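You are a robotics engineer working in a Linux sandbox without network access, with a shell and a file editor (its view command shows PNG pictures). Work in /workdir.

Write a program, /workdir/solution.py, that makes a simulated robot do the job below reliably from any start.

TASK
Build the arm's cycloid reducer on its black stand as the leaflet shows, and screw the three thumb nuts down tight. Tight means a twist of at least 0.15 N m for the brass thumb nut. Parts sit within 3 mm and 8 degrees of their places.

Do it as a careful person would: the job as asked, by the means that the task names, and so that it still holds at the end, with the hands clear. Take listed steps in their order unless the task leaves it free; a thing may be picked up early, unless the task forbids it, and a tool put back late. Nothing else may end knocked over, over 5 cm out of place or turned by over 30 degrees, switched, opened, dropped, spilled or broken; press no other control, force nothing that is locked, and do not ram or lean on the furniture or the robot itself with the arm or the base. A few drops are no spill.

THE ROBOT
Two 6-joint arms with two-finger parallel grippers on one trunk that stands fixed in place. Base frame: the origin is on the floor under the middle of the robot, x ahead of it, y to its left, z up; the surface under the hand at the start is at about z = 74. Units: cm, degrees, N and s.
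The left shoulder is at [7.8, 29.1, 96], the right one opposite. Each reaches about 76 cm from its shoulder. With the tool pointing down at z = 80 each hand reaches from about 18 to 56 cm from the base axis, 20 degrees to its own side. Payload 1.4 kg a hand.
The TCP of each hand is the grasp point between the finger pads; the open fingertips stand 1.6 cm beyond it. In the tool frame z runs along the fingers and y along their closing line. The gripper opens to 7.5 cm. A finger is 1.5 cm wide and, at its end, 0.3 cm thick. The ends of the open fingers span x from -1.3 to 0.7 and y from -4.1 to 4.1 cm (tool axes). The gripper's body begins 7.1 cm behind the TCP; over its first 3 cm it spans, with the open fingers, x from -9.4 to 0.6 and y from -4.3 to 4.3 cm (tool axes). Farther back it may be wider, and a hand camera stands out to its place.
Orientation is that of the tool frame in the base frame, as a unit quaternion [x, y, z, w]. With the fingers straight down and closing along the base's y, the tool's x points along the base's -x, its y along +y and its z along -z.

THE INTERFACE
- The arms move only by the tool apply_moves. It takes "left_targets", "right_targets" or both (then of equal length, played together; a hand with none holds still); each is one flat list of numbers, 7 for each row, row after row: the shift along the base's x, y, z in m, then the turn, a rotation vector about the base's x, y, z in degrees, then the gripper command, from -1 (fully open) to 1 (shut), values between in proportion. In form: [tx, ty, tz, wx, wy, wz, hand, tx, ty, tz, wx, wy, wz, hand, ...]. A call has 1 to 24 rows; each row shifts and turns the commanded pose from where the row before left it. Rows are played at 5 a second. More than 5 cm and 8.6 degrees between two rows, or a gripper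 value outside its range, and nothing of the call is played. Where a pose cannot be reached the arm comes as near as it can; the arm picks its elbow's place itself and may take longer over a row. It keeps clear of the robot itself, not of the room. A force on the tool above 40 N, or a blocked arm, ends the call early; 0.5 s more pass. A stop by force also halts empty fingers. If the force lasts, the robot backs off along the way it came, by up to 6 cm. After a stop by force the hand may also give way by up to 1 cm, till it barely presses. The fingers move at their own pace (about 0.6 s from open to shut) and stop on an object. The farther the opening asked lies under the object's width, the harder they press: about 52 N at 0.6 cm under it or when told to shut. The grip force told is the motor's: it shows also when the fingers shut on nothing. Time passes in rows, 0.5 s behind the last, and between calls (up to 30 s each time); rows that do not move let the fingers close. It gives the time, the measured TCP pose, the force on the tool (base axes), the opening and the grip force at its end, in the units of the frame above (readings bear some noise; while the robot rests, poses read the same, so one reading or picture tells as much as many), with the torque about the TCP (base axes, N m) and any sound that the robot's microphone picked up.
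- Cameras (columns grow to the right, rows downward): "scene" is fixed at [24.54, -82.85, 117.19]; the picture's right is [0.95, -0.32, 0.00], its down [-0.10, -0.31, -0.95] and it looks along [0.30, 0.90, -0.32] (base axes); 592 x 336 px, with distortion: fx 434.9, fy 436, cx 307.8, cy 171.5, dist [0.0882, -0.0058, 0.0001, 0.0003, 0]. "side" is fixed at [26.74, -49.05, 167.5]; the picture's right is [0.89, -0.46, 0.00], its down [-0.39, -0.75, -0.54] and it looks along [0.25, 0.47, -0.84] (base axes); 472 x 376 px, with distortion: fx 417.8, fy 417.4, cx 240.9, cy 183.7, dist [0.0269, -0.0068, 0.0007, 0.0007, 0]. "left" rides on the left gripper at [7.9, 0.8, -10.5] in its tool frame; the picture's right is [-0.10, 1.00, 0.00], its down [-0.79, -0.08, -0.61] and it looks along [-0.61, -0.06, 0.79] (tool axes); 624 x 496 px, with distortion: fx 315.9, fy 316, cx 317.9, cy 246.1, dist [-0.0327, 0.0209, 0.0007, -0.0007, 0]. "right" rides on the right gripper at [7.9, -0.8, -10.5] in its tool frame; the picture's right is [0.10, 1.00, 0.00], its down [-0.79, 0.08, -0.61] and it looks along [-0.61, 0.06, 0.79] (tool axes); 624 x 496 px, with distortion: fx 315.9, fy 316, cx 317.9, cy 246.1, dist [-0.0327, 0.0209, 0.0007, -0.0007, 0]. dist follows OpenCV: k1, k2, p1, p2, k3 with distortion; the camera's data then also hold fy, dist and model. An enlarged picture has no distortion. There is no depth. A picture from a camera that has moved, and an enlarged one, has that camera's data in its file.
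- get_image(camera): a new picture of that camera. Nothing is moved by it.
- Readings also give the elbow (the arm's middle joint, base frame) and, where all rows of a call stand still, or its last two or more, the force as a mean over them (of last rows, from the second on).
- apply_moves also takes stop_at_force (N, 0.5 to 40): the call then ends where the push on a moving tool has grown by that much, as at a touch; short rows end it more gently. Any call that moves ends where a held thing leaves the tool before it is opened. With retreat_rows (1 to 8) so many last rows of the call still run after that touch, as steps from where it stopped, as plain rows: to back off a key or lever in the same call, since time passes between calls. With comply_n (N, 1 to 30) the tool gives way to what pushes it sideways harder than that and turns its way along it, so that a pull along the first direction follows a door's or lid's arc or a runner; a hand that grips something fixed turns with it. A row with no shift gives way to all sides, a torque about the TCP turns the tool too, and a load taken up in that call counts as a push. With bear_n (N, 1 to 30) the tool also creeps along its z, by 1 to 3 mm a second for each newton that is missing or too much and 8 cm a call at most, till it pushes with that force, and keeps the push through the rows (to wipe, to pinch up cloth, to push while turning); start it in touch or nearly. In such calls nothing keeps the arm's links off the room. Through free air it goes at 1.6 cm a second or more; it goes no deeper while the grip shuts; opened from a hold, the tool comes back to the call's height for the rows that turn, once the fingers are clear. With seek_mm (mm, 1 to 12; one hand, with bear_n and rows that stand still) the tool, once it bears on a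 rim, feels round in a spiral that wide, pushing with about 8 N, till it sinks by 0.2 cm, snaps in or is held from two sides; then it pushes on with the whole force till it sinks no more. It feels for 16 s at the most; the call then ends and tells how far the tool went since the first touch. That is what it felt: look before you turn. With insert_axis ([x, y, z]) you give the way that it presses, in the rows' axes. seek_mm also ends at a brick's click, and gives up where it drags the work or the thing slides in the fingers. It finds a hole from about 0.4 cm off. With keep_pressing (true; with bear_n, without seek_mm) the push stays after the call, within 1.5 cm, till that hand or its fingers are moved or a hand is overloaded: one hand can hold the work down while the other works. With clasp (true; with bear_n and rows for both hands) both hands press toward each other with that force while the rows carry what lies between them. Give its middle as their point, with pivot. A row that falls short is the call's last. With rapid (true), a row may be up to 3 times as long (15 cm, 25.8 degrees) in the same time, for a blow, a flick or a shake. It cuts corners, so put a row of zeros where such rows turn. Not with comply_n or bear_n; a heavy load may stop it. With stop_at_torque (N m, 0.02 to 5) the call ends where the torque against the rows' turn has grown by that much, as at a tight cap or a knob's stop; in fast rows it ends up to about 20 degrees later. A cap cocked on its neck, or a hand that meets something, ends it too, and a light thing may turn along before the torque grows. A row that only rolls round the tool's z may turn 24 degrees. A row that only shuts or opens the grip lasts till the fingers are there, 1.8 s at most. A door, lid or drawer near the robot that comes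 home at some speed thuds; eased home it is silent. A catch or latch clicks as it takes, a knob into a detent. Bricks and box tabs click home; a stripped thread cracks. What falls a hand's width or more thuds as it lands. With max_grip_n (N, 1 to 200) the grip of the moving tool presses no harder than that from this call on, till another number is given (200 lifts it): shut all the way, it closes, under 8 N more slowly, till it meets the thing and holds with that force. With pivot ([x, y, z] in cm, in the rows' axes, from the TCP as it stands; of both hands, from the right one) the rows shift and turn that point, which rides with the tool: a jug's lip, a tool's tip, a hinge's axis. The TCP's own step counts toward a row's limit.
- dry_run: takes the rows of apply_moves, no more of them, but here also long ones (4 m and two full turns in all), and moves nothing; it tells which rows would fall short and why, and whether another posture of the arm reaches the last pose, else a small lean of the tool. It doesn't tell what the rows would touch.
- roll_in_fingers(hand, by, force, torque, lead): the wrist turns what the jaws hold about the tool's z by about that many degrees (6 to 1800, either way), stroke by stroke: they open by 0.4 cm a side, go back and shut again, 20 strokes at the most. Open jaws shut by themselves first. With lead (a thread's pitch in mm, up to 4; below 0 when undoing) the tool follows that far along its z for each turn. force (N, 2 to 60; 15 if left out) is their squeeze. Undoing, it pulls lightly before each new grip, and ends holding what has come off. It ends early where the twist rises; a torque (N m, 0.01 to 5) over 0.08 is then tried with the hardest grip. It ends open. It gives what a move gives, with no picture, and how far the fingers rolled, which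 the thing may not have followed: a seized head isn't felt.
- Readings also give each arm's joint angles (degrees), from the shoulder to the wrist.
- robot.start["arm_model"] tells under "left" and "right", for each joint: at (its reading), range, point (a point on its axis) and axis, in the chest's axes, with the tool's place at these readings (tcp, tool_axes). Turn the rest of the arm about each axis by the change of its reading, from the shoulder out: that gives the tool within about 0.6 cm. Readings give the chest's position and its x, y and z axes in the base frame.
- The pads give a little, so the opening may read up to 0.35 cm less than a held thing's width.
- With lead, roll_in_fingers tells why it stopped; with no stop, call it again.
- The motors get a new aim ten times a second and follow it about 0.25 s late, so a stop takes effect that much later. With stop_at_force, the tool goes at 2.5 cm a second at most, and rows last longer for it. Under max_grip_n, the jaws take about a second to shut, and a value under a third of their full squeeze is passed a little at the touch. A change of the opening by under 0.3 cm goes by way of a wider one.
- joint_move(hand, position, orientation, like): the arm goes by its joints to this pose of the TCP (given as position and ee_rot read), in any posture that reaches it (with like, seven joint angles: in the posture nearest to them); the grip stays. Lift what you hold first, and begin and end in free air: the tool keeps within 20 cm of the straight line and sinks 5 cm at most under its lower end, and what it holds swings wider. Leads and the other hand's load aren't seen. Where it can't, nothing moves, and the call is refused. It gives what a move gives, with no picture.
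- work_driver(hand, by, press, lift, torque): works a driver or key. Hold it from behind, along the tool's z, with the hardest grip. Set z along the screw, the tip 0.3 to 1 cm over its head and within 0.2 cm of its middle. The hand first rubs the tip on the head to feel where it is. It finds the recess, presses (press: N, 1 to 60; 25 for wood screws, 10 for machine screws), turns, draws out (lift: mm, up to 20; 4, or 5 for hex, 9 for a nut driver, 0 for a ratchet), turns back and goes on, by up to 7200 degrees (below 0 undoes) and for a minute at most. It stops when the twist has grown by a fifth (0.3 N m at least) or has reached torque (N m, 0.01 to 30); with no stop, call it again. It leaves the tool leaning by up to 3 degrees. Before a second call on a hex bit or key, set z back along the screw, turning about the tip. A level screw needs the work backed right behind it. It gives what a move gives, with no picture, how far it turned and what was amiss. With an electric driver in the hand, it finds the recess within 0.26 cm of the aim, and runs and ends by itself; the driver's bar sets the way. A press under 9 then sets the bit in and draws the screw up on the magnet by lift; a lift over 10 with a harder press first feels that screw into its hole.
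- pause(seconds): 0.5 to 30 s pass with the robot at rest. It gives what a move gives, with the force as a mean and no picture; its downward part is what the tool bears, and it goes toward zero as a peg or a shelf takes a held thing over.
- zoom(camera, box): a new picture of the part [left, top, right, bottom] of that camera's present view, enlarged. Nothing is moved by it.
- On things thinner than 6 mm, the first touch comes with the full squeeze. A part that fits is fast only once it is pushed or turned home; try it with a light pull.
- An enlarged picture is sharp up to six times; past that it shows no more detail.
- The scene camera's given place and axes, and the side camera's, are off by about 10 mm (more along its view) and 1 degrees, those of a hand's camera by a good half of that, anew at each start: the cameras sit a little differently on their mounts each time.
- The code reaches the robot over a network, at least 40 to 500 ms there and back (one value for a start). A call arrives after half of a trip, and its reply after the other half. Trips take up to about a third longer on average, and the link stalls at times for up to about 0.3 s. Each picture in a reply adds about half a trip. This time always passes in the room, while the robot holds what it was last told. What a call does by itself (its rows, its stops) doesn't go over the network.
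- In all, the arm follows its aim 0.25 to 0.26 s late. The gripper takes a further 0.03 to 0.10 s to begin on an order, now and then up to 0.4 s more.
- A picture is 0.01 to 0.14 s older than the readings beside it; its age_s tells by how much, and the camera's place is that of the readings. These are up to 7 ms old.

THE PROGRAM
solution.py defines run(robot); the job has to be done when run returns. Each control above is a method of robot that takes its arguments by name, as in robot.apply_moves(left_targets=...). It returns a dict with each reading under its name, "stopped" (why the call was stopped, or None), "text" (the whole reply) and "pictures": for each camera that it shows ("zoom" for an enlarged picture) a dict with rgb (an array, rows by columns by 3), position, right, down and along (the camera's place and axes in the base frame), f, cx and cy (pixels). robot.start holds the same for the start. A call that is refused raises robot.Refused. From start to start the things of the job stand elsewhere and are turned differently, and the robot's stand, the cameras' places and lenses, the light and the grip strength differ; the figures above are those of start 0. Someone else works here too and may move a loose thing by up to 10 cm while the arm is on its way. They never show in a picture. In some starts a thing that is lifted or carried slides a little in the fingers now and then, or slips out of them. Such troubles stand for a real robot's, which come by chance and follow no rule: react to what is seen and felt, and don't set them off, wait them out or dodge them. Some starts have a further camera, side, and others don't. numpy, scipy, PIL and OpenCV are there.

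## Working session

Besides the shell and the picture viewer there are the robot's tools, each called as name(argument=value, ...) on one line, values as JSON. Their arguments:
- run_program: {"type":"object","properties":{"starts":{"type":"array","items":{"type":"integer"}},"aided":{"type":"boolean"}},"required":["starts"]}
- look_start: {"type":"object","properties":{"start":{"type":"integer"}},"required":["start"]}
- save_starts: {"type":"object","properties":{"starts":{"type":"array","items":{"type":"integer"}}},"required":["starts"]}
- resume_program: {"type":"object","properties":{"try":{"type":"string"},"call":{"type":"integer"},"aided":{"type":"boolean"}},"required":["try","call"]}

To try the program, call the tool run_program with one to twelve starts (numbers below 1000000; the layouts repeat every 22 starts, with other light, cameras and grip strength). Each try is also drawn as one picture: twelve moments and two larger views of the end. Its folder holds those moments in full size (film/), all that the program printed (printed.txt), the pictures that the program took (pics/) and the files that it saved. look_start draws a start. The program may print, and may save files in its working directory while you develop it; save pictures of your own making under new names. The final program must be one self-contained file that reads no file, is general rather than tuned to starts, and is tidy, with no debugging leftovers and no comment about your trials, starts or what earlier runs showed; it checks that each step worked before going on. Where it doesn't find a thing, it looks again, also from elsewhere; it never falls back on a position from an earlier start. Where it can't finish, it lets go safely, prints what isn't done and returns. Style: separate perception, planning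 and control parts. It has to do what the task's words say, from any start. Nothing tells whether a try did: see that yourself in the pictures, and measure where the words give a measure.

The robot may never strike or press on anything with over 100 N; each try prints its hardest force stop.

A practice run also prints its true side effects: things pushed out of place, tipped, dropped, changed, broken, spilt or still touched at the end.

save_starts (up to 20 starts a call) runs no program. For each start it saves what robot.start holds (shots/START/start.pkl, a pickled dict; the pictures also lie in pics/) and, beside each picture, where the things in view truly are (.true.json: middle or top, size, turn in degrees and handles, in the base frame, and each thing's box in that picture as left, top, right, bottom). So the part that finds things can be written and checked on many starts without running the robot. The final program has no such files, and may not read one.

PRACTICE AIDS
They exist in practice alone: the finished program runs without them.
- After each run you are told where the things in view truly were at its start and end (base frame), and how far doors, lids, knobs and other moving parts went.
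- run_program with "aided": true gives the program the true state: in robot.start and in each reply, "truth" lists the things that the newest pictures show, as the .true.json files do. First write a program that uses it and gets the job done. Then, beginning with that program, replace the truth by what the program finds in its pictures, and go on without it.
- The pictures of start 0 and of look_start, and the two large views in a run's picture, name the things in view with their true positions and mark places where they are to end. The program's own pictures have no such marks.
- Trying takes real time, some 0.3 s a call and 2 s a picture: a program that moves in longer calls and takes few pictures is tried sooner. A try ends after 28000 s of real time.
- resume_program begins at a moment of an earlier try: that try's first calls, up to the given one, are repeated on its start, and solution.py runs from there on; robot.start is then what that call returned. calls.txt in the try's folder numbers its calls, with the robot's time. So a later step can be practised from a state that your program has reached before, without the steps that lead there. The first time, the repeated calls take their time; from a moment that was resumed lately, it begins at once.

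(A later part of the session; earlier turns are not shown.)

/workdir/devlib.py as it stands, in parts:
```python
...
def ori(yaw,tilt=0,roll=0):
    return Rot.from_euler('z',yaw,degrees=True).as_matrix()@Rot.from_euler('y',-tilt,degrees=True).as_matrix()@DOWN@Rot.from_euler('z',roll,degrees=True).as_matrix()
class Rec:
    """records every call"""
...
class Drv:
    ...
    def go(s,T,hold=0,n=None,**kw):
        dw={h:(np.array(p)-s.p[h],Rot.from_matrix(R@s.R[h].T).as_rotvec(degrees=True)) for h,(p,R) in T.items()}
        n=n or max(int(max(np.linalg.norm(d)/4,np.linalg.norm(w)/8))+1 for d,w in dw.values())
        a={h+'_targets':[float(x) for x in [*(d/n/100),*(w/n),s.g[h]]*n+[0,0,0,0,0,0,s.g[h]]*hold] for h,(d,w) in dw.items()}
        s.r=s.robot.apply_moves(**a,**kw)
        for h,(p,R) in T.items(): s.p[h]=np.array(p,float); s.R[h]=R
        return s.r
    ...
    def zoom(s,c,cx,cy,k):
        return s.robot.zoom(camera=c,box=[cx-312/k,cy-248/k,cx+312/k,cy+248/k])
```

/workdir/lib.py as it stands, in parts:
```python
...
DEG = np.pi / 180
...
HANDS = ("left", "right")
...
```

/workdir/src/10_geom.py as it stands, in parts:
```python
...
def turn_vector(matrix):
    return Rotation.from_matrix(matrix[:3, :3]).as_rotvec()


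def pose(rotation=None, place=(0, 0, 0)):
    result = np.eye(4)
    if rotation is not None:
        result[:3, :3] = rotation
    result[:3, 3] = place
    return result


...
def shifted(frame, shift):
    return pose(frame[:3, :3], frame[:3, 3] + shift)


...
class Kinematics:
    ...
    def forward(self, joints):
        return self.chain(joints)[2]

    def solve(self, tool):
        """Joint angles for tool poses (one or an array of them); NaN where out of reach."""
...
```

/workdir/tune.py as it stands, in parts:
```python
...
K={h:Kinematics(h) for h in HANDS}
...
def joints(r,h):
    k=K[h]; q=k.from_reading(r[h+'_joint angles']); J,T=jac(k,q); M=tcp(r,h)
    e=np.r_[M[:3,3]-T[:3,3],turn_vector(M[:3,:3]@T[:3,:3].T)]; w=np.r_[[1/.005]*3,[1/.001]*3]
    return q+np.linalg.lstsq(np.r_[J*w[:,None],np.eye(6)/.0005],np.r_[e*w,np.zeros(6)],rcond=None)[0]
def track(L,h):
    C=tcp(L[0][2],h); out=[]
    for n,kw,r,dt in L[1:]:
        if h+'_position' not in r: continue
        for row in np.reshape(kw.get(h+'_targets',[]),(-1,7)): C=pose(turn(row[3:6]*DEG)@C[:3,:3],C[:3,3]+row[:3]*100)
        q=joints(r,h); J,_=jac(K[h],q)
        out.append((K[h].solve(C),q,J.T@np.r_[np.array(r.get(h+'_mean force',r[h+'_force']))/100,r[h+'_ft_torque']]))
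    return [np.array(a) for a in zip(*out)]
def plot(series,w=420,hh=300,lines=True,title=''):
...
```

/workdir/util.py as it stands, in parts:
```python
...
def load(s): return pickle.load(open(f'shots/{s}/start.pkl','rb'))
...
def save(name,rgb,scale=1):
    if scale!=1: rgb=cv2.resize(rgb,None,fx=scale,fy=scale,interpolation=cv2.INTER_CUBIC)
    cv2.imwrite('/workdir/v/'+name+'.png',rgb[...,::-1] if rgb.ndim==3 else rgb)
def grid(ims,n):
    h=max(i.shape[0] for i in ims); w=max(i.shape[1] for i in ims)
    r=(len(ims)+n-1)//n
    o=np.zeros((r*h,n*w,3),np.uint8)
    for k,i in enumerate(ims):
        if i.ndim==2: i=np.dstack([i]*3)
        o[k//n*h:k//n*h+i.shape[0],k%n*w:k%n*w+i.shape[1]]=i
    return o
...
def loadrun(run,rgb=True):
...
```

```bash
cd /workdir; cat t3.py t4.py t5.py; cat solution.py
```

```text
from tune import *
import time
def mk(m,arg=None):
    R,ph,pr,pc,pt, sx,so,si,sz, SR,sh,sr,st, hw,hz, gh,gr, dh,dr,th=m
    s=Shape(0.15)
    for k in range(8):
        at=R*toward(k*np.pi/4)
        s.ring(pr,ph-pc,at,-1,14).ring(pt,ph,at,0,10).tube(0,pr,0,ph-pc,at).tube(0,pt,0,ph,at).wall(pr,0.1,0.9,at,3).ring(pr,0,at,1,10)
    s.ring(gr,gh-.1,(0,0),-1,14).ring(gr-.1,gh,count=10).tube(0,gr,0,gh-.1).tube(0,gr-.1,0,gh).tube(0,dr,0,dh).ring(dr,dh,outside=-1,count=16)
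    for k in range(3):
        at=SR*toward(k*2*np.pi/3)
        s.wall(sr,2.7,3.7,at,6).tube(0,sr,0,sh-.12,at).ring(st,sh,at,0,10).ring(sr,th,at,0,12)
    for a,b in ((1,1),(1,-1),(-1,-1),(-1,1)):
        s.ring(so,sz,(a*sx,b*sx),-1,20).ring(si,sz,(a*sx,b*sx),1,12)
    for k in range(4):
        u=toward(k*np.pi/2);v=np.cross(EZ,u)
        s.line(u*hw-7*v+hz*EZ,u*hw+7*v+hz*EZ,u,25)
    s.block(box_corners([-7.6,-7.6,-.8],[7.6,7.6,-.1]))
    return s
m=[3.4,1.15,.3,.12,.18, 6.65,.5,.22,0.02, 6.2,3.96,.3,.18, 7.75,-.03, 2.22,.25, 1.0,.4,2.6]
S=mk(m); data=[]; meta=[]
t0=time.time()
for s in (0,22,44,66,88,110):
    L=loadrun('006_start%d'%s); k=0
    for n,kw,r,dt in L:
        if n!='zoom': last=r; continue
        k+=1
        if (k-1)%20<4 or (k-1)%20==6: continue
        v=mkview(r['pictures']['zoom']); F=upright([48.9,6.3,80.2]); h=kw['camera']
        if (k-1)%20==4: fr=[f for a in (-4,0,4) for b in (-4,0,4) for c in (-5,0,5) for f in at_depths(v,pose(turn(np.array([a,b,c])*DEG),F[:3,3]),(-1,0,1))]
        else: fr=[f for a,b in ((0,0),(2,0),(-2,0),(0,2),(0,-2)) for c in (-2,0,2) for f in at_depths(v,nudged(first,np.array([0,0,0,a,b,c])*DEG),(-.5,0,.5))]
        f=locate(v,S,fr,100,leeway(1,.1,.1),shrink=4,keep=3)
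        if (k-1)%20==4: first=f.frame
        print(round(f.support,2),end=' ')
        if f.support>.25: data.append([v,f.frame,None]); meta.append((s,h,last,(k-1)%20))
    print(time.time()-t0)
sig=np.full(len(m),.1); sig[0]=0
m=tune(mk,m,sig,data,leeway(1,.1,.1),reaches=(5,4,3,3,2,2,2,2))
pickle.dump([(mm,d[0].camera,d[1]) for mm,d in zip(meta,data)],open('stand_fits.pkl','wb'))
save('z0',grid([draw(d[0],[(mk(m),d[1])],scale=1.5) for d in (data[1],data[24])],2))
from tune import *
D=pickle.load(open('stand_fits.pkl','rb'))
def tcp(r,h): return pose(Rotation.from_quat(r[h+'_ee_rot']).as_matrix(),r[h+'_position'])
K={h:Kinematics(h) for h in HANDS}
for h in HANDS:
    d=np.array([difference(K[h].mount,inverse(tcp(m[2],h))@c) for m,c,f in D if m[1]==h]); print(h,'mount',d.mean(0)*[1,1,1,57,57,57],d.std(0)*[1,1,1,57,57,57], nudged(K[h].mount,d.mean(0))[:3].round(4).tolist())
    d=np.array([difference(tcp(m[2],h),K[h].forward(K[h].from_reading(m[2][h+'_joint angles']))) for m,c,f in D if m[1]==h]); print(h,'fk',d.mean(0)*[1,1,1,57,57,57],d.std(0)*[1,1,1,57,57,57])
    d=np.array([K[h].solve(tcp(m[2],h))-K[h].from_reading(m[2][h+'_joint angles']) for m,c,f in D if m[1]==h])/DEG; print(h,'ik',np.nanmean(d,0),np.nanstd(d,0))
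def torque(k,q):
    P,A,T=k.chain(q)
    ms=[((P[1]+P[2])/2,1.4,2),((P[2]+P[3])/2,1.0,3),(P[4],0.8,4),(carry(T,[-4.4,0,-10]),0.8,6)]
    t=np.zeros(6)
    for c,m,n in ms: t[:n]+=(np.cross(c-P[:n],-EZ*m*9.81/100)*A[:n]).sum(1)
    return t
for mode in ('off','off+flex','off+flex+tool'):
  print(mode)
  for s in (0,22,44,66,88,110):
    dd=[(m[1],K[m[1]].solve(c@inverse(K[m[1]].mount)),inverse(c)@f,m[3]) for m,c,f in D if m[0]==s]
    dd=[d+(torque(K[d[0]],d[1]),) for d in dd if np.isfinite(d[1]).all()]
    sig=np.r_[5,5,5,1,np.tile(np.r_[[.05]*6,[.6]*3,[.012]*3,np.array([0,.002,.003,.02,.02,.02])*('flex' in mode),[.5*('tool' in mode)]*3]+1e-9,2)]
    def res(x,raw=False):
        y=x*sig; S=upright(y[:3]+[49,6,80],y[3]); out=[]
        for h,q,rel,i,t in dd:
            a=y[4:25] if h=='left' else y[25:]
            C=shifted(K[h].forward(q+a[:6]+a[12:18]*t),a[18:])@nudged(K[h].mount,a[6:12])
            out.append(difference(S,C@rel))
        if raw: return np.array(out)*[1,1,1,57,57,57]
        return np.r_[(np.array(out)/[.03,.03,.03,.002,.002,.002]).ravel(),x]
    r=least_squares(res,np.zeros(46)); y=r.x*sig
    print(s,'S',y[:3]+[49,6,80],'rms',res(r.x,1).std(0))
    if mode!='off':
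      for a in (y[4:25],y[25:]): print('     ',(a[:6]/DEG).round(1),a[6:9].round(2),(a[9:12]/DEG).round(1),(a[13:18]/DEG).round(2),a[18:].round(2))
    if s==0 and mode=='off+flex': print(np.c_[[d[3] for d in dd],res(r.x,1)].round(2))
from tune import *
K={h:Kinematics(h) for h in HANDS}
def mk(m,gap):
    s=Shape(.1); V=np.array(m).reshape(-1,3)
    for side in (1,-1):
        B,C,D,D2,T,E,F,G=(V+[0,gap/2,0])*[1,side,1]
        if gap>3: s.line(B,C,-EY*side,12).line(C,D,-EY*side,20).line(D,D2,-EY*side,12)
        s.line(T-.06*EY,T+.06*EY,EZ,6).line(E,F,EY*side,24).line(F,G,EY*side,30)
    return s
m=np.array([[.65,0,1.6],[-.45,0,1.6],[-2.5,.1,-.8],[-4.1,.2,-2.4],[.6,.18,1.7],[.55,.32,1.6],[.55,.65,-1.1],[.5,2.4,-5]]).ravel()
data=[];groups=[];exp=[]
for i,s in enumerate((0,22,44,66,88,110)):
    L=loadrun('006_start%d'%s); k=0
    for n,kw,r,dt in L:
        if n!='zoom': last=r; continue
        k+=1
        if (k-1)%20>=4: continue
        h=kw['camera']; v=View(r['pictures']['zoom'],K[h].mount); gap=last[h+'_finger_gap']
        if (k-1)%20==0:
            f=locate(v,mk(m,gap),at_depths(v,np.eye(4),np.arange(-2,2.1,.25)),50,leeway(.6,.01,.01),shrink=2); print(round(f.support,2),end=' ')
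        data.append([v,f.frame.copy(),gap]); groups.append(2*i+(h=='right')); exp.append(np.eye(4))
L=loadrun('007_start0')
P=[r['pictures']['zoom'] for n,k,r,dt in L if n=='zoom']
for j in range(4): data.append([View(P[j],K[HANDS[j//2]].mount),data[4*(j//2)][1].copy(),7.5]); groups.append(j//2); exp.append(np.eye(4))
sig=np.full(len(m),.1); sig[0]=sig[2]=0.002; sig[5]=.01; sig[[12,15,18,21]]=.01; sig[[8,11,17,23]]=.001
m=tune(mk,m,sig,data,leeway(.6,.01,.01),reaches=(16,12,12,8,8,5,4,3,3,2,2,2,2),groups=groups,exp=exp)
print(m.reshape(-1,3).round(3).tolist())
X=np.array([difference(d[0].camera,inverse(d[1])@d[0].camera)*[1,1,1,57,57,57] for d in data[:48:4]]); print(X.round(2),X.mean(0))
save('z0',grid([draw(d[0],[(mk(m,d[2]),d[1])]) for d in (data[0],data[48],data[49])],3))
import sys; sys.path.insert(0,'/workdir')
from devlib import *
def run(robot):
    robot=Rec(robot); D=Drv(robot)
    D.go({'left':([36,32,95],ori(0,10)),'right':([36,-32,95],ori(0,10))})
    for h in D.p:
        D.zoom(h,232,235,6); D.zoom(h,405,225,6)
    # the left fingers, seen from the side by the right camera
    D.g['left']=0.6
    D.go({'left':([38,0,92],ori(0,0)),'right':([38,-12,97],ori(90,45))},hold=1)
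    D.zoom('right',312,248,1); D.zoom('right',318,170,2); D.zoom('right',318,140,4)
    robot.zoom(camera='scene',box=[130,30,330,200])
    D.go({'right':([38,-17,97],ori(90,45))},hold=1); D.zoom('right',312,248,1)
    D.go({'left':([36,25,95],ori(0,10)),'right':([36,-32,95],ori(0,10))})
    D.g['left']=-1
    T={'left':[([41.4,19,74.5],4,0),([46.6,27.7,74.5],3,0),([55.3,38.6,74.5],2.5,10),([35.5,20.1,76.5],2.2,-10),([26.5,-.8,74.5],4,-50)],
       'right':[([32,-17.4,74.9],4,20),([51.5,-29.3,74.9],4,0),([59,-13.8,74.6],3.5,10)]}
    for i in range(5):
        for t in (10,40):
            M={h:(np.array(T[h][i][0])+[0,0,4.5]+ori(T[h][i][2],0)[:,0]*(-1 if t>20 else (0 if T[h][i][0][0]<55 else 3)),ori(T[h][i][2],t if T[h][i][0][0]<55 or t>20 else 16)) for h in T if i<len(T[h])}
            if t==10: D.go({h:(p+[0,0,7],ori(T[h][i][2],20)) for h,(p,R) in M.items()})
            D.go(M,hold=1)
            for h in M:
                r=D.zoom(h,318,165,2)['pictures']['zoom']; im=r['rgb'].astype(float)
                m=(im[...,0]>im[...,1]*1.0)&(im.mean(2)>110); yy,xx=np.nonzero(m); c=np.array([312,248.])
                for s in (90,70,60,50,50):
                    w=np.exp(-((xx-c[0])**2+(yy-c[1])**2)/2/s**2); c=np.array([xx@w,yy@w])/w.sum()
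                D.zoom(h,(c[0]-r['cx'])/r['f']*316+318,(c[1]-r['cy'])/r['f']*316+246-5,T[h][i][1]*1.4)
        D.go({h:(p+[0,0,9 if i==3 else 6],ori(T[h][i][2],20)) for h,(p,R) in M.items()})
```

```bash
cd /workdir; ls v | head -80; ls runs/004_start0/pics runs/007_start0/pics runs/003_start0/pics | grep png | tr '\n' ' '; cat shots/0/pics/*scene.true.json | head -c 1500
```

```text
scenes0.png
scenes1.png
z0.png
z1.png
000_left.png 000_right.png 000_scene.png 000_side.png 001_zoom.png 002_zoom.png 003_zoom.png 004_zoom.png 005_zoom.png 006_zoom.png 007_zoom.png 008_zoom.png 009_zoom.png 010_zoom.png 011_zoom.png 012_zoom.png 013_zoom.png 000_left.png 000_right.png 000_scene.png 000_side.png 002_left.png 003_zoom.png 006_left.png 007_zoom.png 009_left.png 010_zoom.png 013_left.png 014_zoom.png 018_left.png 019_zoom.png 020_zoom.png 021_scene.png 022_zoom.png 024_left.png 025_zoom.png 000_left.png 000_right.png 000_scene.png 000_side.png 002_zoom.png 003_zoom.png 004_zoom.png 005_zoom.png 008_zoom.png 009_zoom.png 010_zoom.png 011_zoom.png 013_zoom.png 018_zoom.png 019_zoom.png 020_zoom.png 021_zoom.png 024_zoom.png 025_zoom.png 026_zoom.png 027_zoom.png 032_zoom.png 033_zoom.png 034_zoom.png 035_zoom.png 037_zoom.png 038_zoom.png 039_zoom.png 040_zoom.png 045_zoom.png 046_zoom.png 047_zoom.png 048_zoom.png 051_zoom.png 052_zoom.png 053_zoom.png 054_zoom.png 059_zoom.png 060_zoom.png 062_zoom.png 063_zoom.png 068_zoom.png 069_zoom.png 072_zoom.png 073_zoom.png {"time_s": 0.0, "things": [{"name": "eccentric cam", "centre": [41.4, 19.0, 74.5], "size": [1.7, 1.7, 1.0], "yaw": 7.0, "tilt": 0, "foot_top_z": [74.0, 75.0], "box": [223, 202, 230, 208]}, {"name": "small red bearing", "centre": [26.5, -0.8, 74.5], "size": [2.6, 2.6, 1.0], "yaw": 127.0, "tilt": 0, "foot_top_z": [74.0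, 75.0], "box": [160, 246, 175, 257]}, {"name": "lobed disc", "centre": [55.3, 38.6, 74.5], "size": [5.7, 5.8, 1.0], "yaw": -25.0, "tilt": 0, "foot_top_z": [74.0, 75.0], "box": [252, 172, 271, 180]}, {"name": "bronze roller", "centre": [33.9, 9.0, 74.9], "size": [1.2, 1.2, 1.8], "yaw": 54.0, "tilt": 0, "foot_top_z": [74.0, 75.8], "box": [197, 219, 204, 229]}, {"name": "bronze roller", "centre": [49.7, -18.8, 74.9], "size": [1.2, 1.2, 1.8], "yaw": -14.0, "tilt": 0, "foot_top_z": [74.0, 75.8], "box": [306, 269, 313, 281]}, {"name": "bronze roller", "centre": [49.5, -5.4, 74.9], "size": [1.2, 1.2, 1.8], "yaw": -179.0, "tilt": 0, "foot_top_z": [74.0, 75.8], "box": [283, 237, 289, 247]}, {"name": "bronze roller", "centre": [32.0, -17.4, 74.9], "size": [1.2, 1.2, 1.8], "yaw": -54.0, "tilt": 0, "foot_top_z": [74.0, 75.8], "box": [204, 283, 212, 295]}, {"name": "bronze roller", "centre": [53.7, -6.0, 74.9], "size": [1.2, 1.2, 1.8], "yaw": -45.0, "tilt": 0, "foot_top_z": [74.0, 75.8], "box": [303, 235, 309, 245]}, {"name": "bronze roller", "centre": [40.2, -20.6, 75.9], "size": [1.2, 1.2, 1.8], "yaw": -166.0, "tilt": 0, "foot_top_z": [75.0, 76.8], "box": [256, 278, 264, 29
```

View /workdir/start0/pics/000_side.png

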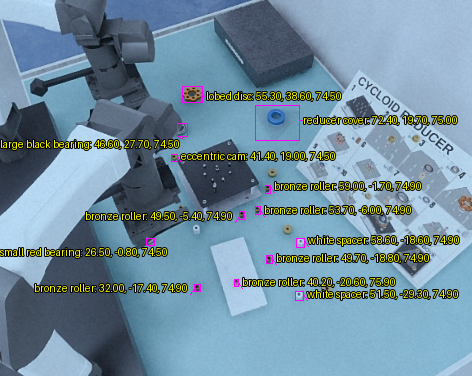

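```bash
cd /workdir; cat > t7.py <<'E'
from util import *
fs=[19,21,25,27,33,35,38,40,46,48,52,54,60,63,69,73]
ims=[cv2.resize(cv2.imread('runs/007_start0/pics/%03d_zoom.png'%f)[...,::-1],None,fx=.72,fy=.72,interpolation=cv2.INTER_AREA) for f in fs]
save('z0',grid(ims,4))
fs=[3,7,10,14,19,20,22,25]
ims=[cv2.resize(cv2.imread('runs/004_start0/pics/%03d_zoom.png'%f)[...,::-1],None,fx=.72,fy=.72,interpolation=cv2.INTER_AREA) for f in fs]
save('z1',grid(ims,4))
E
python3 t7.py
```

```text
(no output)
```

View /workdir/v/z0.png

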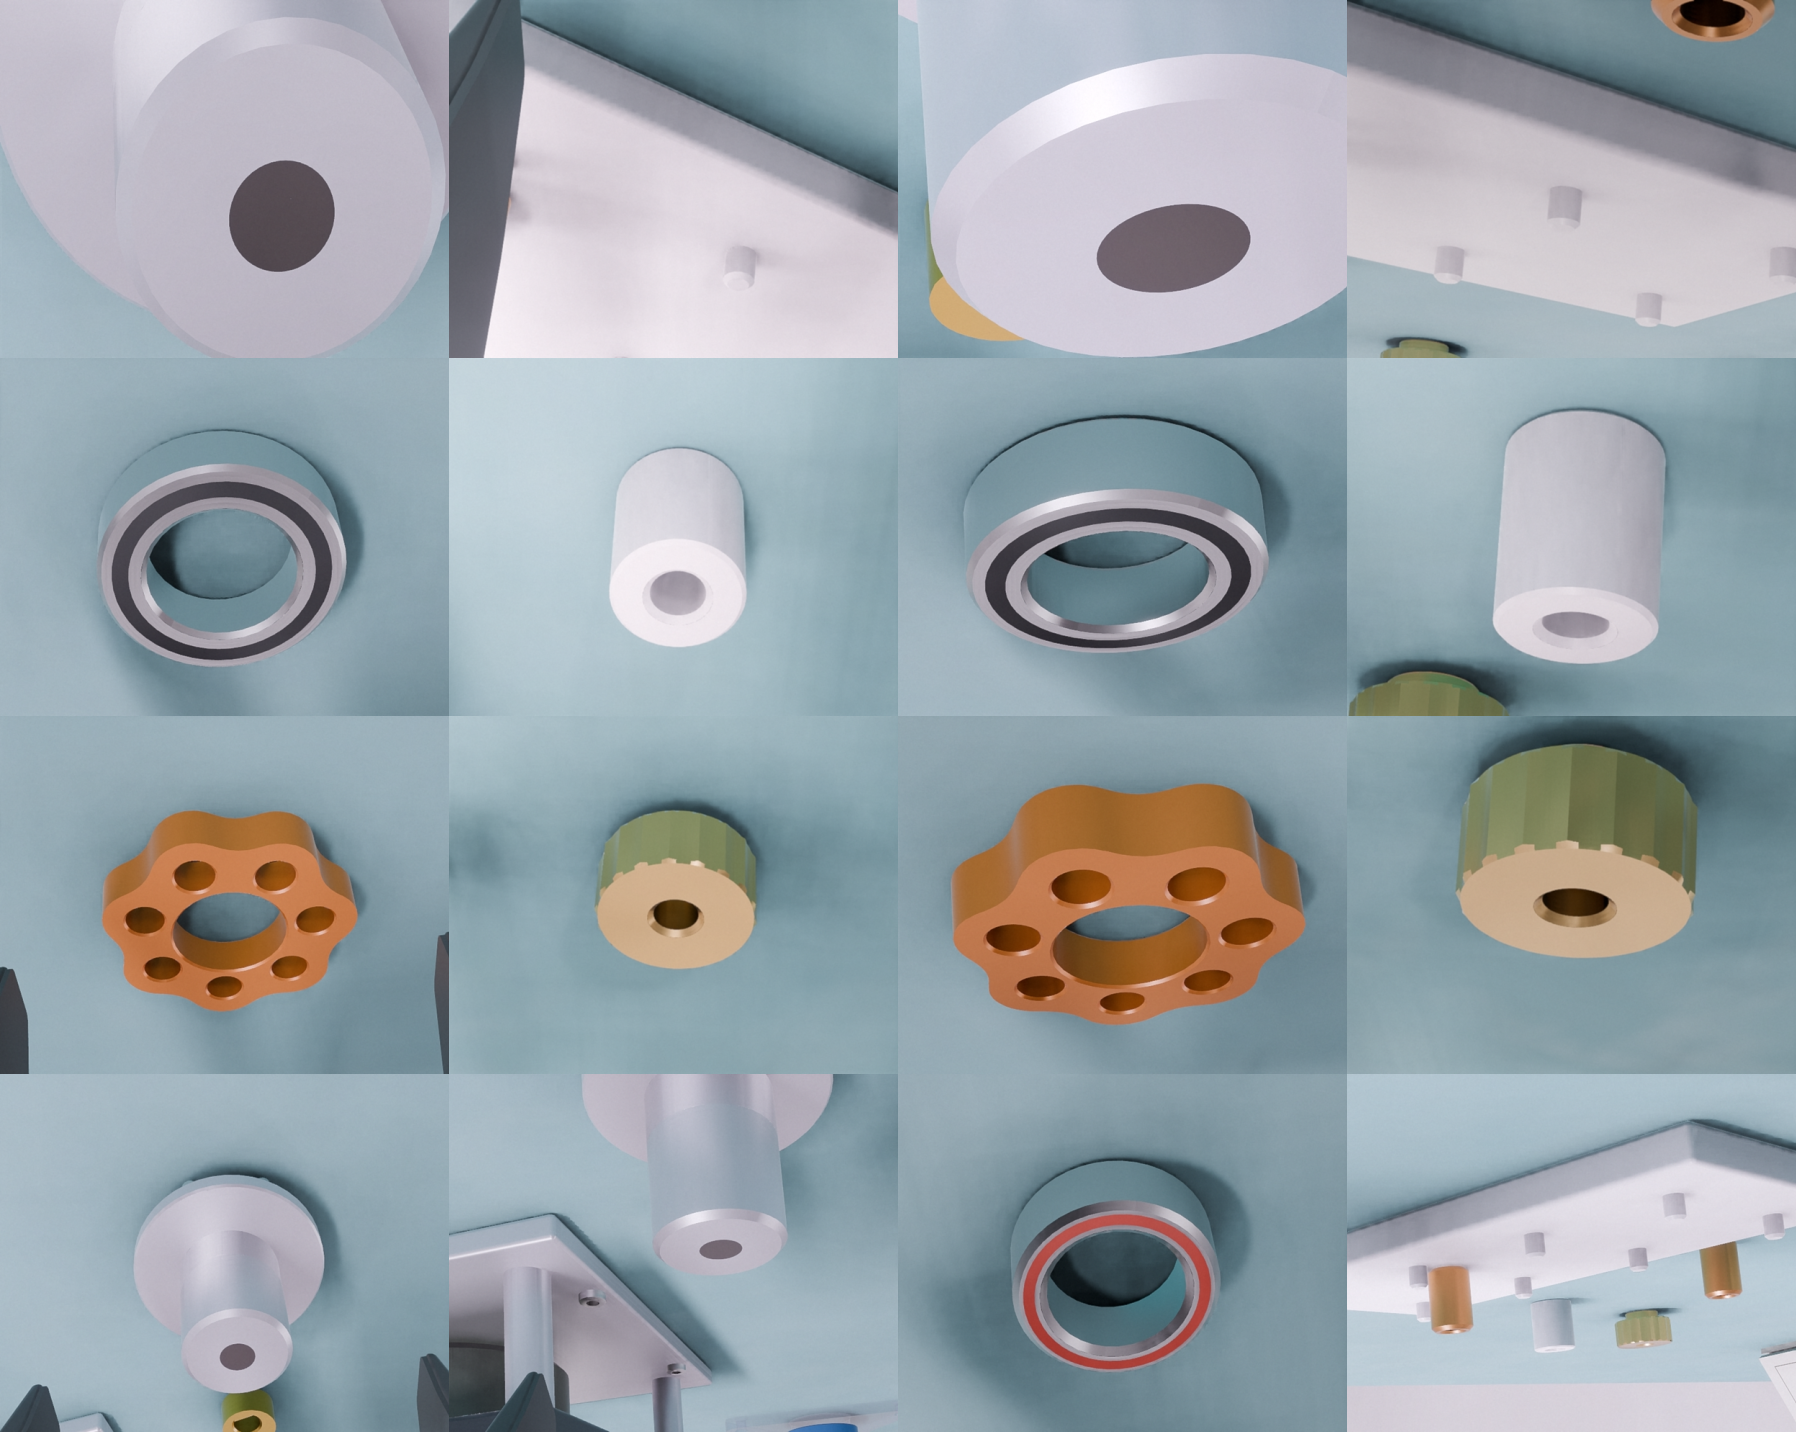

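View /workdir/v/z1.png

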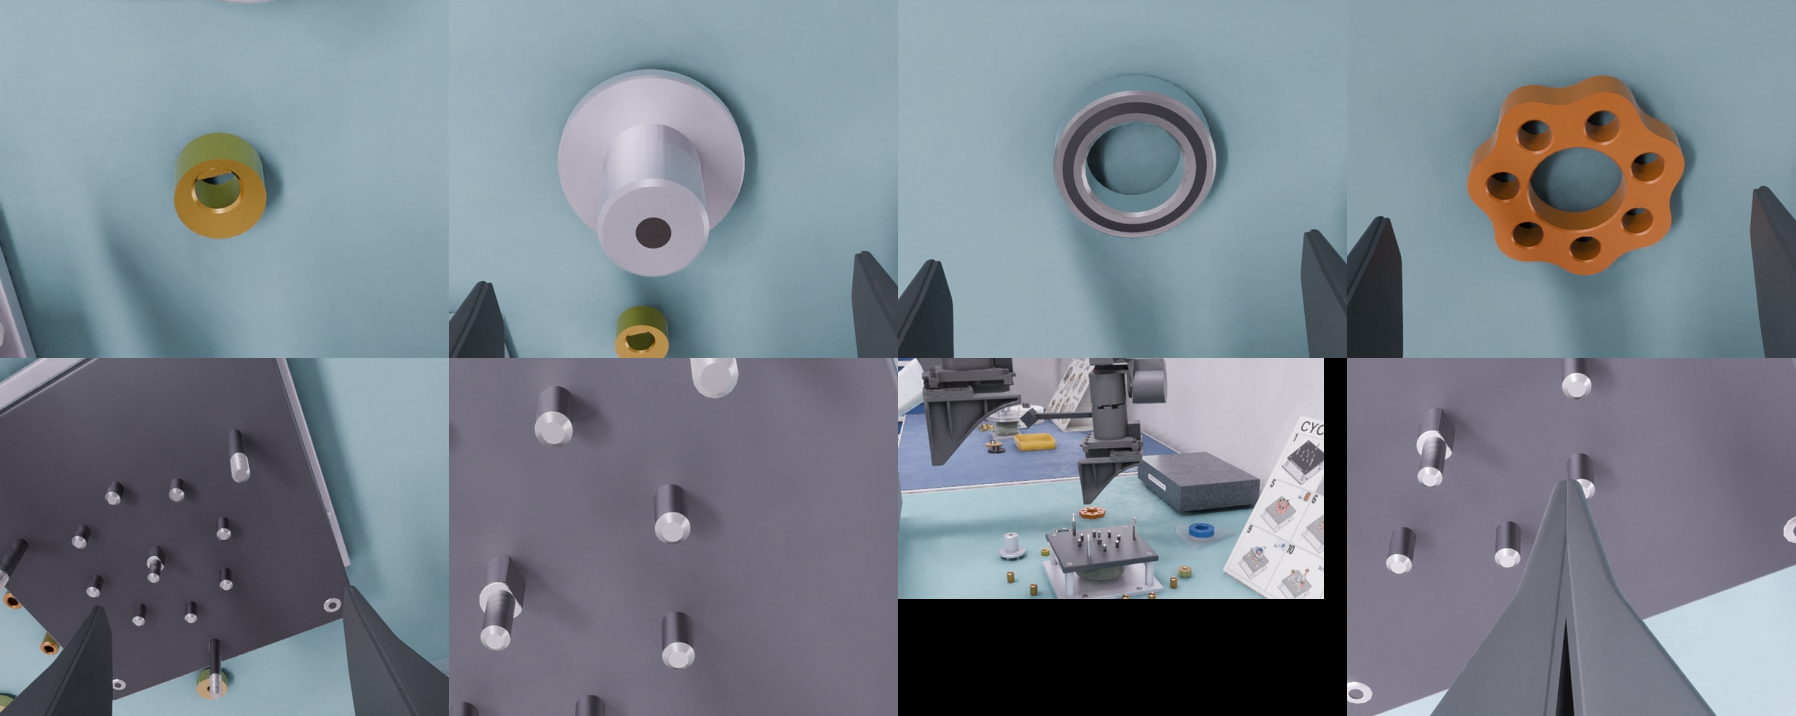

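```bash
cd /workdir; cat > t7.py <<'E'
from tune import *
L=loadrun('005_start0',False); ims=[]
for h in HANDS:
    c,q,t=track(L,h); print(len(c))
    for j in range(6): ims.append(plot([(np.arange(len(c)),(c-q)[:,j]/DEG),(np.arange(len(c))[1:],np.clip(np.diff(q[:,j])/DEG,-1,1))],w=600,hh=230,title=h+str(j)))
save('z0',grid(ims,3))
print(L[3][2]['text'])
print({k:v for k,v in L[0][2].items() if k not in('pictures','text','arm_model')}.keys())
E
python3 t7.py
```

```text
47
47
time: 6.0
left_position: [53.56, 30.08, 86.34]
left_ee_rot: [-0.003, 0.977, 0.001, 0.214]
left_force: [-3.3, -0.7, 0.4]
left_mean force: [-3.46, -0.58, -0.12]
left_ft_torque: [0.01, 0.06, 0.04]
left_finger_gap: 7.5
left_grip_force: 0.0
left_joint angles: [-0.1, 35.7, 0.0, 85.2, 34.4, 90.2, 0.2]
left_elbow: [23.4, 30.0, 117.39]
right_position: [46.01, -29.87, 86.66]
right_ee_rot: [0.002, 0.975, -0.004, 0.221]
right_force: [-0.6, 0.9, 1.6]
right_mean force: [0.02, 0.61, 1.66]
right_ft_torque: [0.02, 0.04, -0.07]
right_finger_gap: 7.5
right_grip_force: 0.1
right_joint angles: [0.3, 19.4, 0.0, 109.2, 25.8, 90.6, 0.4]
right_elbow: [16.81, -29.9, 120.91]
chest position: [-0.01, -0.0, 96.0]
chest axes: [[1.0, 0.0, 0.0], [0.0, 1.0, 0.0], [0.0, 0.0, 1.0]]
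dict_keys(['stopped', 'time', 'left_position', 'left_ee_rot', 'left_force', 'left_ft_torque', 'left_finger_gap', 'left_grip_force', 'left_joint angles', 'left_elbow', 'right_position', 'right_ee_rot', 'right_force', 'right_ft_torque', 'right_finger_gap', 'right_grip_force', 'right_joint angles', 'right_elbow', 'chest position', 'chest axes'])
```

View /workdir/v/z0.png

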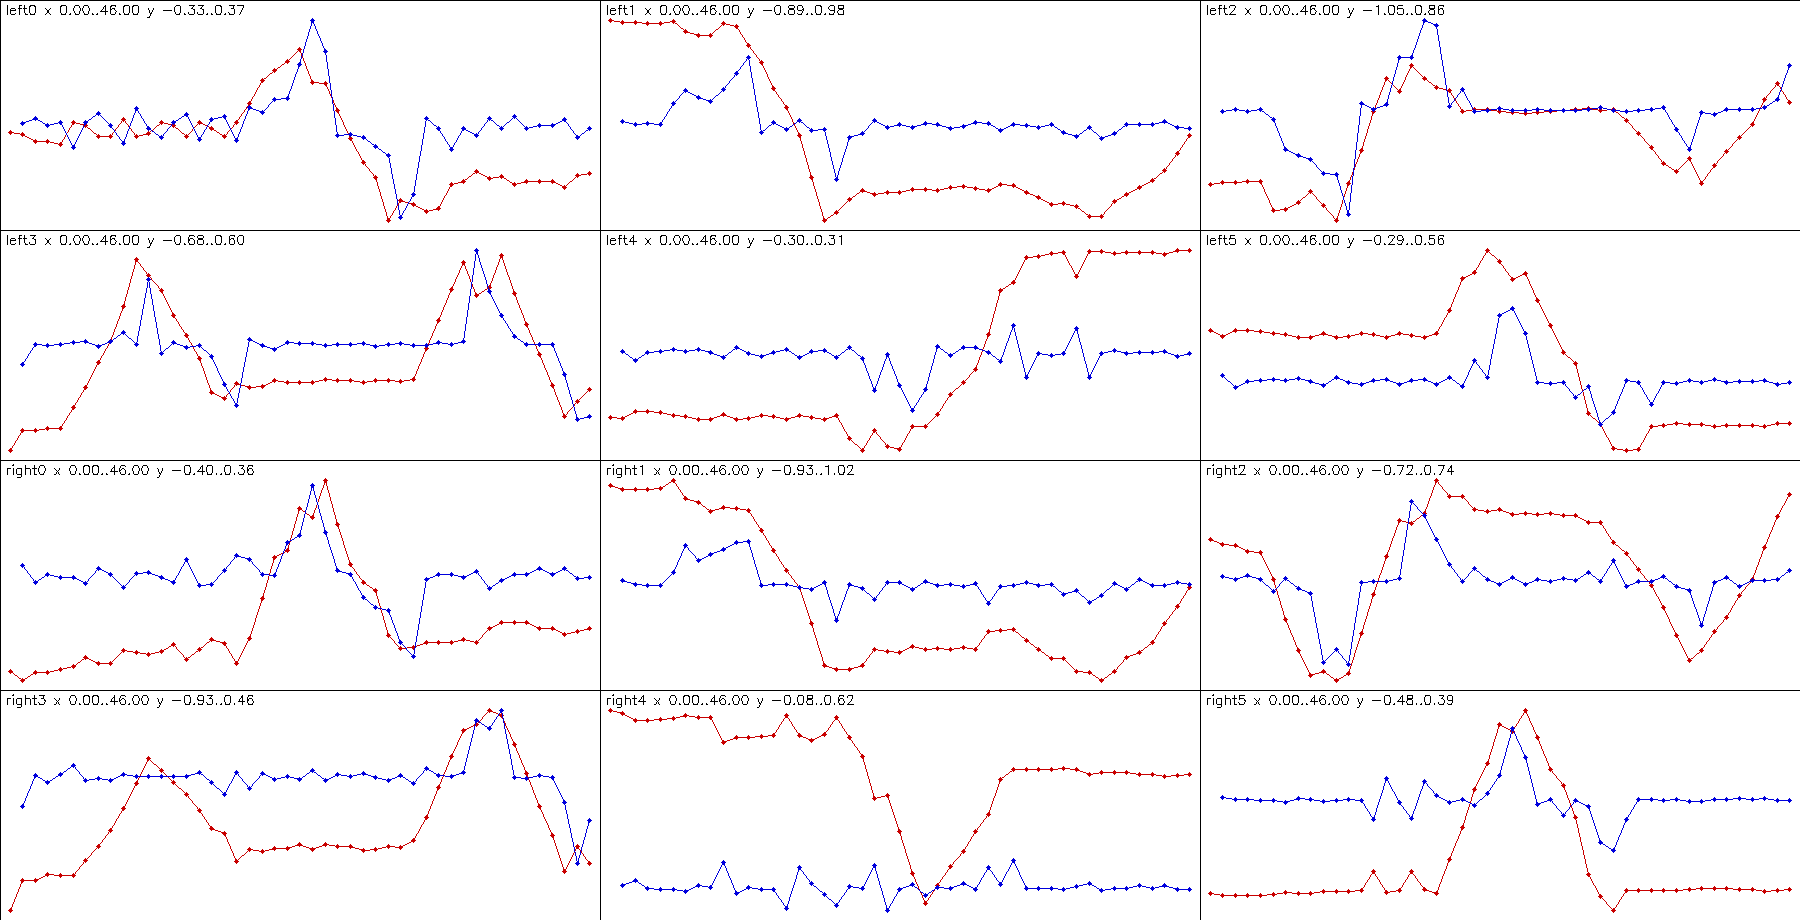

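```bash
cd /workdir; cat > solution.py <<'E'
import sys,os; sys.path.insert(0,'/workdir')
from tune import *
from devlib import *
W=np.array([.18,.75,.62,.5,.35,.4])*DEG
def run(robot):
    robot=Rec(robot); D=Drv(robot); s=int(os.getcwd().split('start')[-1]); rng=np.random.default_rng(s)
    z=86 if s%22==0 else 92
    D.go({'left':([47,8,z],ori(-28,22)),'right':([52,-25,92],ori(10,25))},hold=1)
    C={h:pose(D.R[h],D.p[h]) for h in HANDS}; q0={h:K[h].solve(C[h]) for h in HANDS}; r=D.r
    def play(P):
        a={}
        for h,path in P.items():
            rows=[]
            for q in path:
                T=K[h].forward(q); rows+=[*((T[:3,3]-C[h][:3,3])/100),*(turn_vector(T[:3,:3]@C[h][:3,:3].T)/DEG),-1]; C[h]=T
            a[h+'_targets']=[float(x) for x in rows]
        return robot.apply_moves(**a)
    out=[]
    for i in range(130):
        P={}; want={}; mode=0 if i<90 else 1+(i-90)//20
        for h in HANDS:
            q=joints(r,h); sg=np.sign(q0[h]-q+rng.normal(0,1.2,6)*DEG)
            d=sg*rng.choice([0,0,.05,.1,.15,.2,.3,.5,1,1.5],6)*DEG
            want[h]=(q,d)
            if mode==0:
                c=K[h].solve(C[h]); P[h]=[np.where(d==0,c,q+d/2+np.sign(d)*W),np.where(d==0,c,q+d+np.sign(d)*W)]
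            else:
                sg=np.array([1,1,-1,1,-1,1])
                P[h]=[q+d+sg*W*a*(-1)**k for k,a in enumerate(np.linspace(3.5 if mode==1 else 2.4,1.0,9))]+[q+d]
        r=play(P); out.append((mode,want,{h:joints(r,h) for h in HANDS}))
        if s%22==0: D.zoom('left',318,190,1.6)
    pickle.dump(out,open('steps.pkl','wb'))
    for h in HANDS:
      for k in range(3):
        T=shifted(K[h].forward(q0[h]),[0,0,4+k*.5]); t=r['time']
        r=robot.joint_move(hand=h,position=T[:3,3].tolist(),orientation=Rotation.from_matrix(T[:3,:3]).as_quat().tolist())
        if s==0: print(r['time']-t,(K[h].solve(T)-joints(r,h))/DEG)
E
```

```text
(no output)
```

run_program(starts=[0,1,2], aided=true)

```text
start 0: the program ran to its end; ended at 262 s after 267 calls; force stops 0; side effects: none; picture: runs/008_start0/film.png
truly, at the start (base frame, cm): eccentric cam middle [41.4, 19.0, 74.5], turned 7.0 degrees; small red bearing middle [26.5, -0.8, 74.5], turned 127.0 degrees; lobed disc middle [55.3, 38.6, 74.5], turned -25.0 degrees; bronze roller middle [33.9, 9.0, 74.9], turned 54.0 degrees; bronze roller middle [49.7, -18.8, 74.9], turned -14.0 degrees; bronze roller middle [49.5, -5.4, 74.9], turned -179.0 degrees; bronze roller middle [32.0, -17.4, 74.9], turned -54.0 degrees; bronze roller middle [53.7, -6.0, 74.9], turned -45.0 degrees; bronze roller middle [40.2, -20.6, 75.9], turned -166.0 degrees; bronze roller middle [36.8, 3.1, 74.9], turned 52.0 degrees; bronze roller middle [59.0, -1.7, 74.9], turned -89.0 degrees; output flange middle [35.5, 20.1, 76.1], turned 113.0 degrees; large black bearing middle [46.6, 27.7, 74.5], turned -23.0 degrees; reducer cover middle [72.4, 19.7, 75.0], turned 25.0 degrees; white spacer middle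 [51.5, -29.3, 74.9], turned -133.0 degrees; white spacer middle [58.6, -18.6, 74.9], turned 95.0 degrees
truly, at the end (base frame, cm): eccentric cam middle [41.4, 19.0, 74.5], turned 7.0 degrees; small red bearing middle [26.5, -0.8, 74.5], turned 127.0 degrees; lobed disc middle [55.3, 38.6, 74.5], turned -25.0 degrees; bronze roller middle [33.9, 9.0, 74.9], turned 54.0 degrees; bronze roller middle [49.7, -18.8, 74.9], turned -14.0 degrees; bronze roller middle [49.5, -5.4, 74.9], turned -179.0 degrees; bronze roller middle [32.0, -17.4, 74.9], turned -54.0 degrees; bronze roller middle [53.7, -6.0, 74.9], turned -45.0 degrees; bronze roller middle [40.2, -20.6, 75.9], turned -166.0 degrees; bronze roller middle [36.8, 3.1, 74.9], turned 52.0 degrees; bronze roller middle [59.0, -1.7, 74.9], turned -89.0 degrees; output flange middle [35.5, 20.1, 76.1], turned 113.0 degrees; large black bearing middle [46.6, 27.7, 74.5], turned -23.0 degrees; reducer cover middle [72.4, 19.7, 75.0], turned 25.0 degrees; white spacer middle [51.5, -29.3, 74.9], turned -133.0 degrees; white spacer middle [58.6, -18.6, 74.9], turned 95.0 degrees
1.3999999999999773 [ 0.158 -0.84  -0.63   0.431  0.071 -0.214]
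0.9000000000000341 [ 0.144 -0.953 -0.524  0.372  0.067 -0.218]
0.8999999999999773 [ 0.114 -0.923 -0.556  0.289  0.064 -0.219]
1.0 [ 0.208  0.181 -1.067  0.768 -0.288 -0.192]
0.9000000000000341 [ 0.202  0.16  -0.975  0.75  -0.289 -0.194]
0.8999999999999773 [ 0.176  0.279 -1.041  0.762 -0.267 -0.194]

start 1: the program ran to its end; ended at 228 s after 137 calls; force stops 0; side effects: none; picture: runs/008_start1/film.png
truly, at the start (base frame, cm): eccentric cam middle [48.5, 13.7, 74.5], turned 53.0 degrees; small red bearing middle [41.2, -10.4, 74.5], turned 100.0 degrees; lobed disc middle [38.4, -2.9, 74.5], turned 20.0 degrees; bronze roller middle [51.1, -38.8, 74.9], turned -123.0 degrees; bronze roller middle [54.6, -16.6, 74.9], turned 21.0 degrees; bronze roller middle [70.2, -0.9, 74.9], turned 66.0 degrees; bronze roller middle [32.8, -24.6, 74.9], turned 47.0 degrees; bronze roller middle [42.9, -39.2, 74.9], turned -173.0 degrees; bronze roller middle [35.8, -21.2, 74.9], turned 4.0 degrees; bronze roller middle [68.8, -13.1, 74.9], turned -16.0 degrees; bronze roller middle [50.6, -27.6, 75.9], turned 135.0 degrees; output flange middle [41.9, 19.0, 76.1], turned -141.0 degrees; large black bearing middle [61.9, 11.2, 74.5], turned -9.0 degrees; reducer cover middle [62.5, 24.3, 75.0], turned -116.0 degrees; white spacer middle [31.4, -16.6, 74.9], turned -175.0 degrees; white spacer middle [30.9, -7.6, 74.9], turned 98.0 degrees
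truly, at the end (base frame, cm): eccentric cam middle [48.5, 13.7, 74.5], turned 53.0 degrees; small red bearing middle [41.2, -10.4, 74.5], turned 100.0 degrees; lobed disc middle [38.4, -2.9, 74.5], turned 20.0 degrees; bronze roller middle [51.1, -38.8, 74.9], turned -123.0 degrees; bronze roller middle [54.6, -16.6, 74.9], turned 21.0 degrees; bronze roller middle [70.2, -0.9, 74.9], turned 66.0 degrees; bronze roller middle [32.8, -24.6, 74.9], turned 47.0 degrees; bronze roller middle [42.9, -39.2, 74.9], turned -173.0 degrees; bronze roller middle [35.8, -21.2, 74.9], turned 4.0 degrees; bronze roller middle [68.8, -13.1, 74.9], turned -16.0 degrees; bronze roller middle [50.6, -27.6, 75.9], turned 135.0 degrees; output flange middle [41.9, 19.0, 76.1], turned -141.0 degrees; large black bearing middle [61.9, 11.2, 74.5], turned -9.0 degrees; reducer cover middle [62.5, 24.3, 75.0], turned -116.0 degrees; white spacer middle [31.4, -16.6, 74.9], turned -175.0 degrees; white spacer middle [30.9, -7.6, 74.9], turned 98.0 degrees

start 2: the program ran to its end; ended at 203 s after 137 calls; force stops 0; side effects: none; picture: runs/008_start2/film.png
truly, at the start (base frame, cm): eccentric cam middle [22.0, 38.9, 74.5], turned -89.0 degrees; small red bearing middle [65.4, 27.0, 74.5], turned 134.0 degrees; lobed disc middle [30.8, 25.0, 74.5], turned 28.0 degrees; bronze roller middle [52.9, -14.1, 74.9], turned 98.0 degrees; bronze roller middle [51.8, -18.2, 74.9], turned -74.0 degrees; bronze roller middle [34.7, 4.0, 74.9], turned -93.0 degrees; bronze roller middle [62.3, -22.7, 74.9], turned 115.0 degrees; bronze roller middle [30.6, 15.0, 74.9], turned -136.0 degrees; bronze roller middle [57.8, 0.6, 74.9], turned 105.0 degrees; bronze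 roller middle [59.0, 21.6, 74.9], turned 142.0 degrees; bronze roller middle [52.6, -10.9, 74.9], turned 123.0 degrees; output flange middle [50.9, 27.3, 76.1], turned -86.0 degrees; large black bearing middle [47.6, 36.4, 74.5], turned 132.0 degrees; reducer cover middle [68.4, 38.9, 75.0], turned 112.0 degrees; white spacer middle [34.1, 18.6, 74.9], turned -9.0 degrees; white spacer middle [37.1, 14.1, 74.9], turned 17.0 degrees
truly, at the end (base frame, cm): eccentric cam middle [22.0, 38.9, 74.5], turned -89.0 degrees; small red bearing middle [65.4, 27.0, 74.5], turned 134.0 degrees; lobed disc middle [30.8, 25.0, 74.5], turned 28.0 degrees; bronze roller middle [52.9, -14.1, 74.9], turned 98.0 degrees; bronze roller middle [51.8, -18.2, 74.9], turned -74.0 degrees; bronze roller middle [34.7, 4.0, 74.9], turned -93.0 degrees; bronze roller middle [62.3, -22.7, 74.9], turned 115.0 degrees; bronze roller middle [30.6, 15.0, 74.9], turned -136.0 degrees; bronze roller middle [57.8, 0.6, 74.9], turned 105.0 degrees; bronze roller middle [59.0, 21.6, 74.9], turned 142.0 degrees; bronze roller middle [52.6, -10.9, 74.9], turned 123.0 degrees; output flange middle [50.9, 27.3, 76.1], turned -86.0 degrees; large black bearing middle [47.6, 36.4, 74.5], turned 132.0 degrees; reducer cover middle [68.4, 38.9, 75.0], turned 112.0 degrees; white spacer middle [34.1, 18.6, 74.9], turned -9.0 degrees; white spacer middle [37.1, 14.1, 74.9], turned 17.0 degrees
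```

```bash
cd /workdir; cat > t7.py <<'E'
from tune import *
ims=[]
for s in (0,1,2):
    O=pickle.load(open(f'runs/008_start{s}/steps.pkl','rb'))
    for h in HANDS:
        mode=np.array([o[0] for o in O]); d=np.array([o[1][h][1] for o in O])/DEG; got=np.array([o[2][h]-o[1][h][0] for o in O])/DEG
        e=got-d
        for m in (1,2): print(s,h,'dither',m,e[mode==m].mean(0).round(2),e[mode==m].std(0).round(2))
        for nm,sel in (('+',d>.25),('-',d<-.25)):
            x=np.where(sel&(mode==0)[:,None],e,np.nan); print('        step',nm,np.nanmean(x,0).round(2),np.nanstd(x,0).round(2))
        if s<2:
          for j in range(6): ims.append(plot([(d[mode==0,j],e[mode==0,j]),(d[mode==1,j],e[mode==1,j]),(d[mode==2,j],e[mode==2,j])],w=300,hh=230,lines=False,title=h[0]+str(j)))
save('z0',grid(ims,6))
E
python3 t7.py
```

```text
0 left dither 1 [-0.    0.03  0.13  0.14 -0.01  0.01] [0.06 0.11 0.16 0.13 0.08 0.07]
0 left dither 2 [-0.07 -0.01  0.2  -0.02 -0.01 -0.01] [0.05 0.12 0.15 0.1  0.07 0.08]
        step + [-0.07 -0.1   0.29  0.22 -0.19  0.01] [0.06 0.18 0.28 0.2  0.13 0.15]
        step - [ 0.07  0.16  0.03  0.01  0.14 -0.04] [0.08 0.17 0.23 0.17 0.14 0.14]
0 right dither 1 [-0.12  0.13  0.02  0.15  0.   -0.06] [0.07 0.08 0.14 0.15 0.09 0.06]
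0 right dither 2 [-0.15  0.07  0.11  0.02  0.02 -0.08] [0.1  0.12 0.2  0.17 0.06 0.1 ]
        step + [-0.12  0.01 -0.    0.3  -0.02 -0.02] [0.07 0.2  0.3  0.16 0.11 0.1 ]
        step - [ 0.    0.27 -0.18  0.04  0.04  0.  ] [0.08 0.17 0.36 0.22 0.12 0.12]
1 left dither 1 [-0.02  0.   -0.06  0.26  0.05 -0.12] [0.08 0.14 0.2  0.15 0.08 0.09]
1 left dither 2 [ 0.02  0.02  0.    0.19  0.01 -0.05] [0.12 0.17 0.21 0.13 0.09 0.07]
        step + [-0.16 -0.16  0.21  0.17  0.06 -0.06] [0.1  0.2  0.26 0.19 0.11 0.13]
        step - [ 0.12  0.2  -0.05 -0.    0.08 -0.07] [0.11 0.15 0.32 0.3  0.1  0.1 ]
1 right dither 1 [ 0.08 -0.11  0.31 -0.02 -0.16  0.01] [0.09 0.11 0.22 0.17 0.1  0.11]
1 right dither 2 [ 0.03 -0.1   0.29 -0.   -0.13  0.  ] [0.1  0.1  0.18 0.13 0.09 0.15]
        step + [ 0.05 -0.09  0.41  0.07 -0.05  0.09] [0.08 0.14 0.15 0.19 0.1  0.09]
        step - [ 0.08  0.05  0.03 -0.03 -0.07 -0.01] [0.08 0.16 0.33 0.26 0.13 0.12]
2 left dither 1 [ 0.11  0.22 -0.28  0.32 -0.17  0.02] [0.07 0.15 0.23 0.16 0.07 0.07]
2 left dither 2 [ 0.09  0.37 -0.56  0.49 -0.18 -0.01] [0.08 0.15 0.21 0.15 0.09 0.08]
        step + [-0.05  0.07 -0.1   0.29 -0.1   0.07] [0.07 0.15 0.28 0.15 0.11 0.09]
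        step - [ 0.14  0.36 -0.38  0.13 -0.22  0.02] [0.06 0.22 0.3  0.22 0.13 0.14]
2 right dither 1 [ 0.    0.6  -0.72  0.47 -0.08 -0.06] [0.08 0.17 0.25 0.16 0.08 0.09]
2 right dither 2 [-0.04  0.58 -0.79  0.54 -0.01 -0.07] [0.09 0.14 0.19 0.18 0.07 0.07]
        step + [-0.14  0.14 -0.14  0.35  0.03  0.01] [0.09 0.26 0.29 0.22 0.14 0.11]
        step - [ 0.02  0.42 -0.59  0.15  0.01 -0.15] [0.08 0.18 0.3  0.23 0.14 0.14]
```

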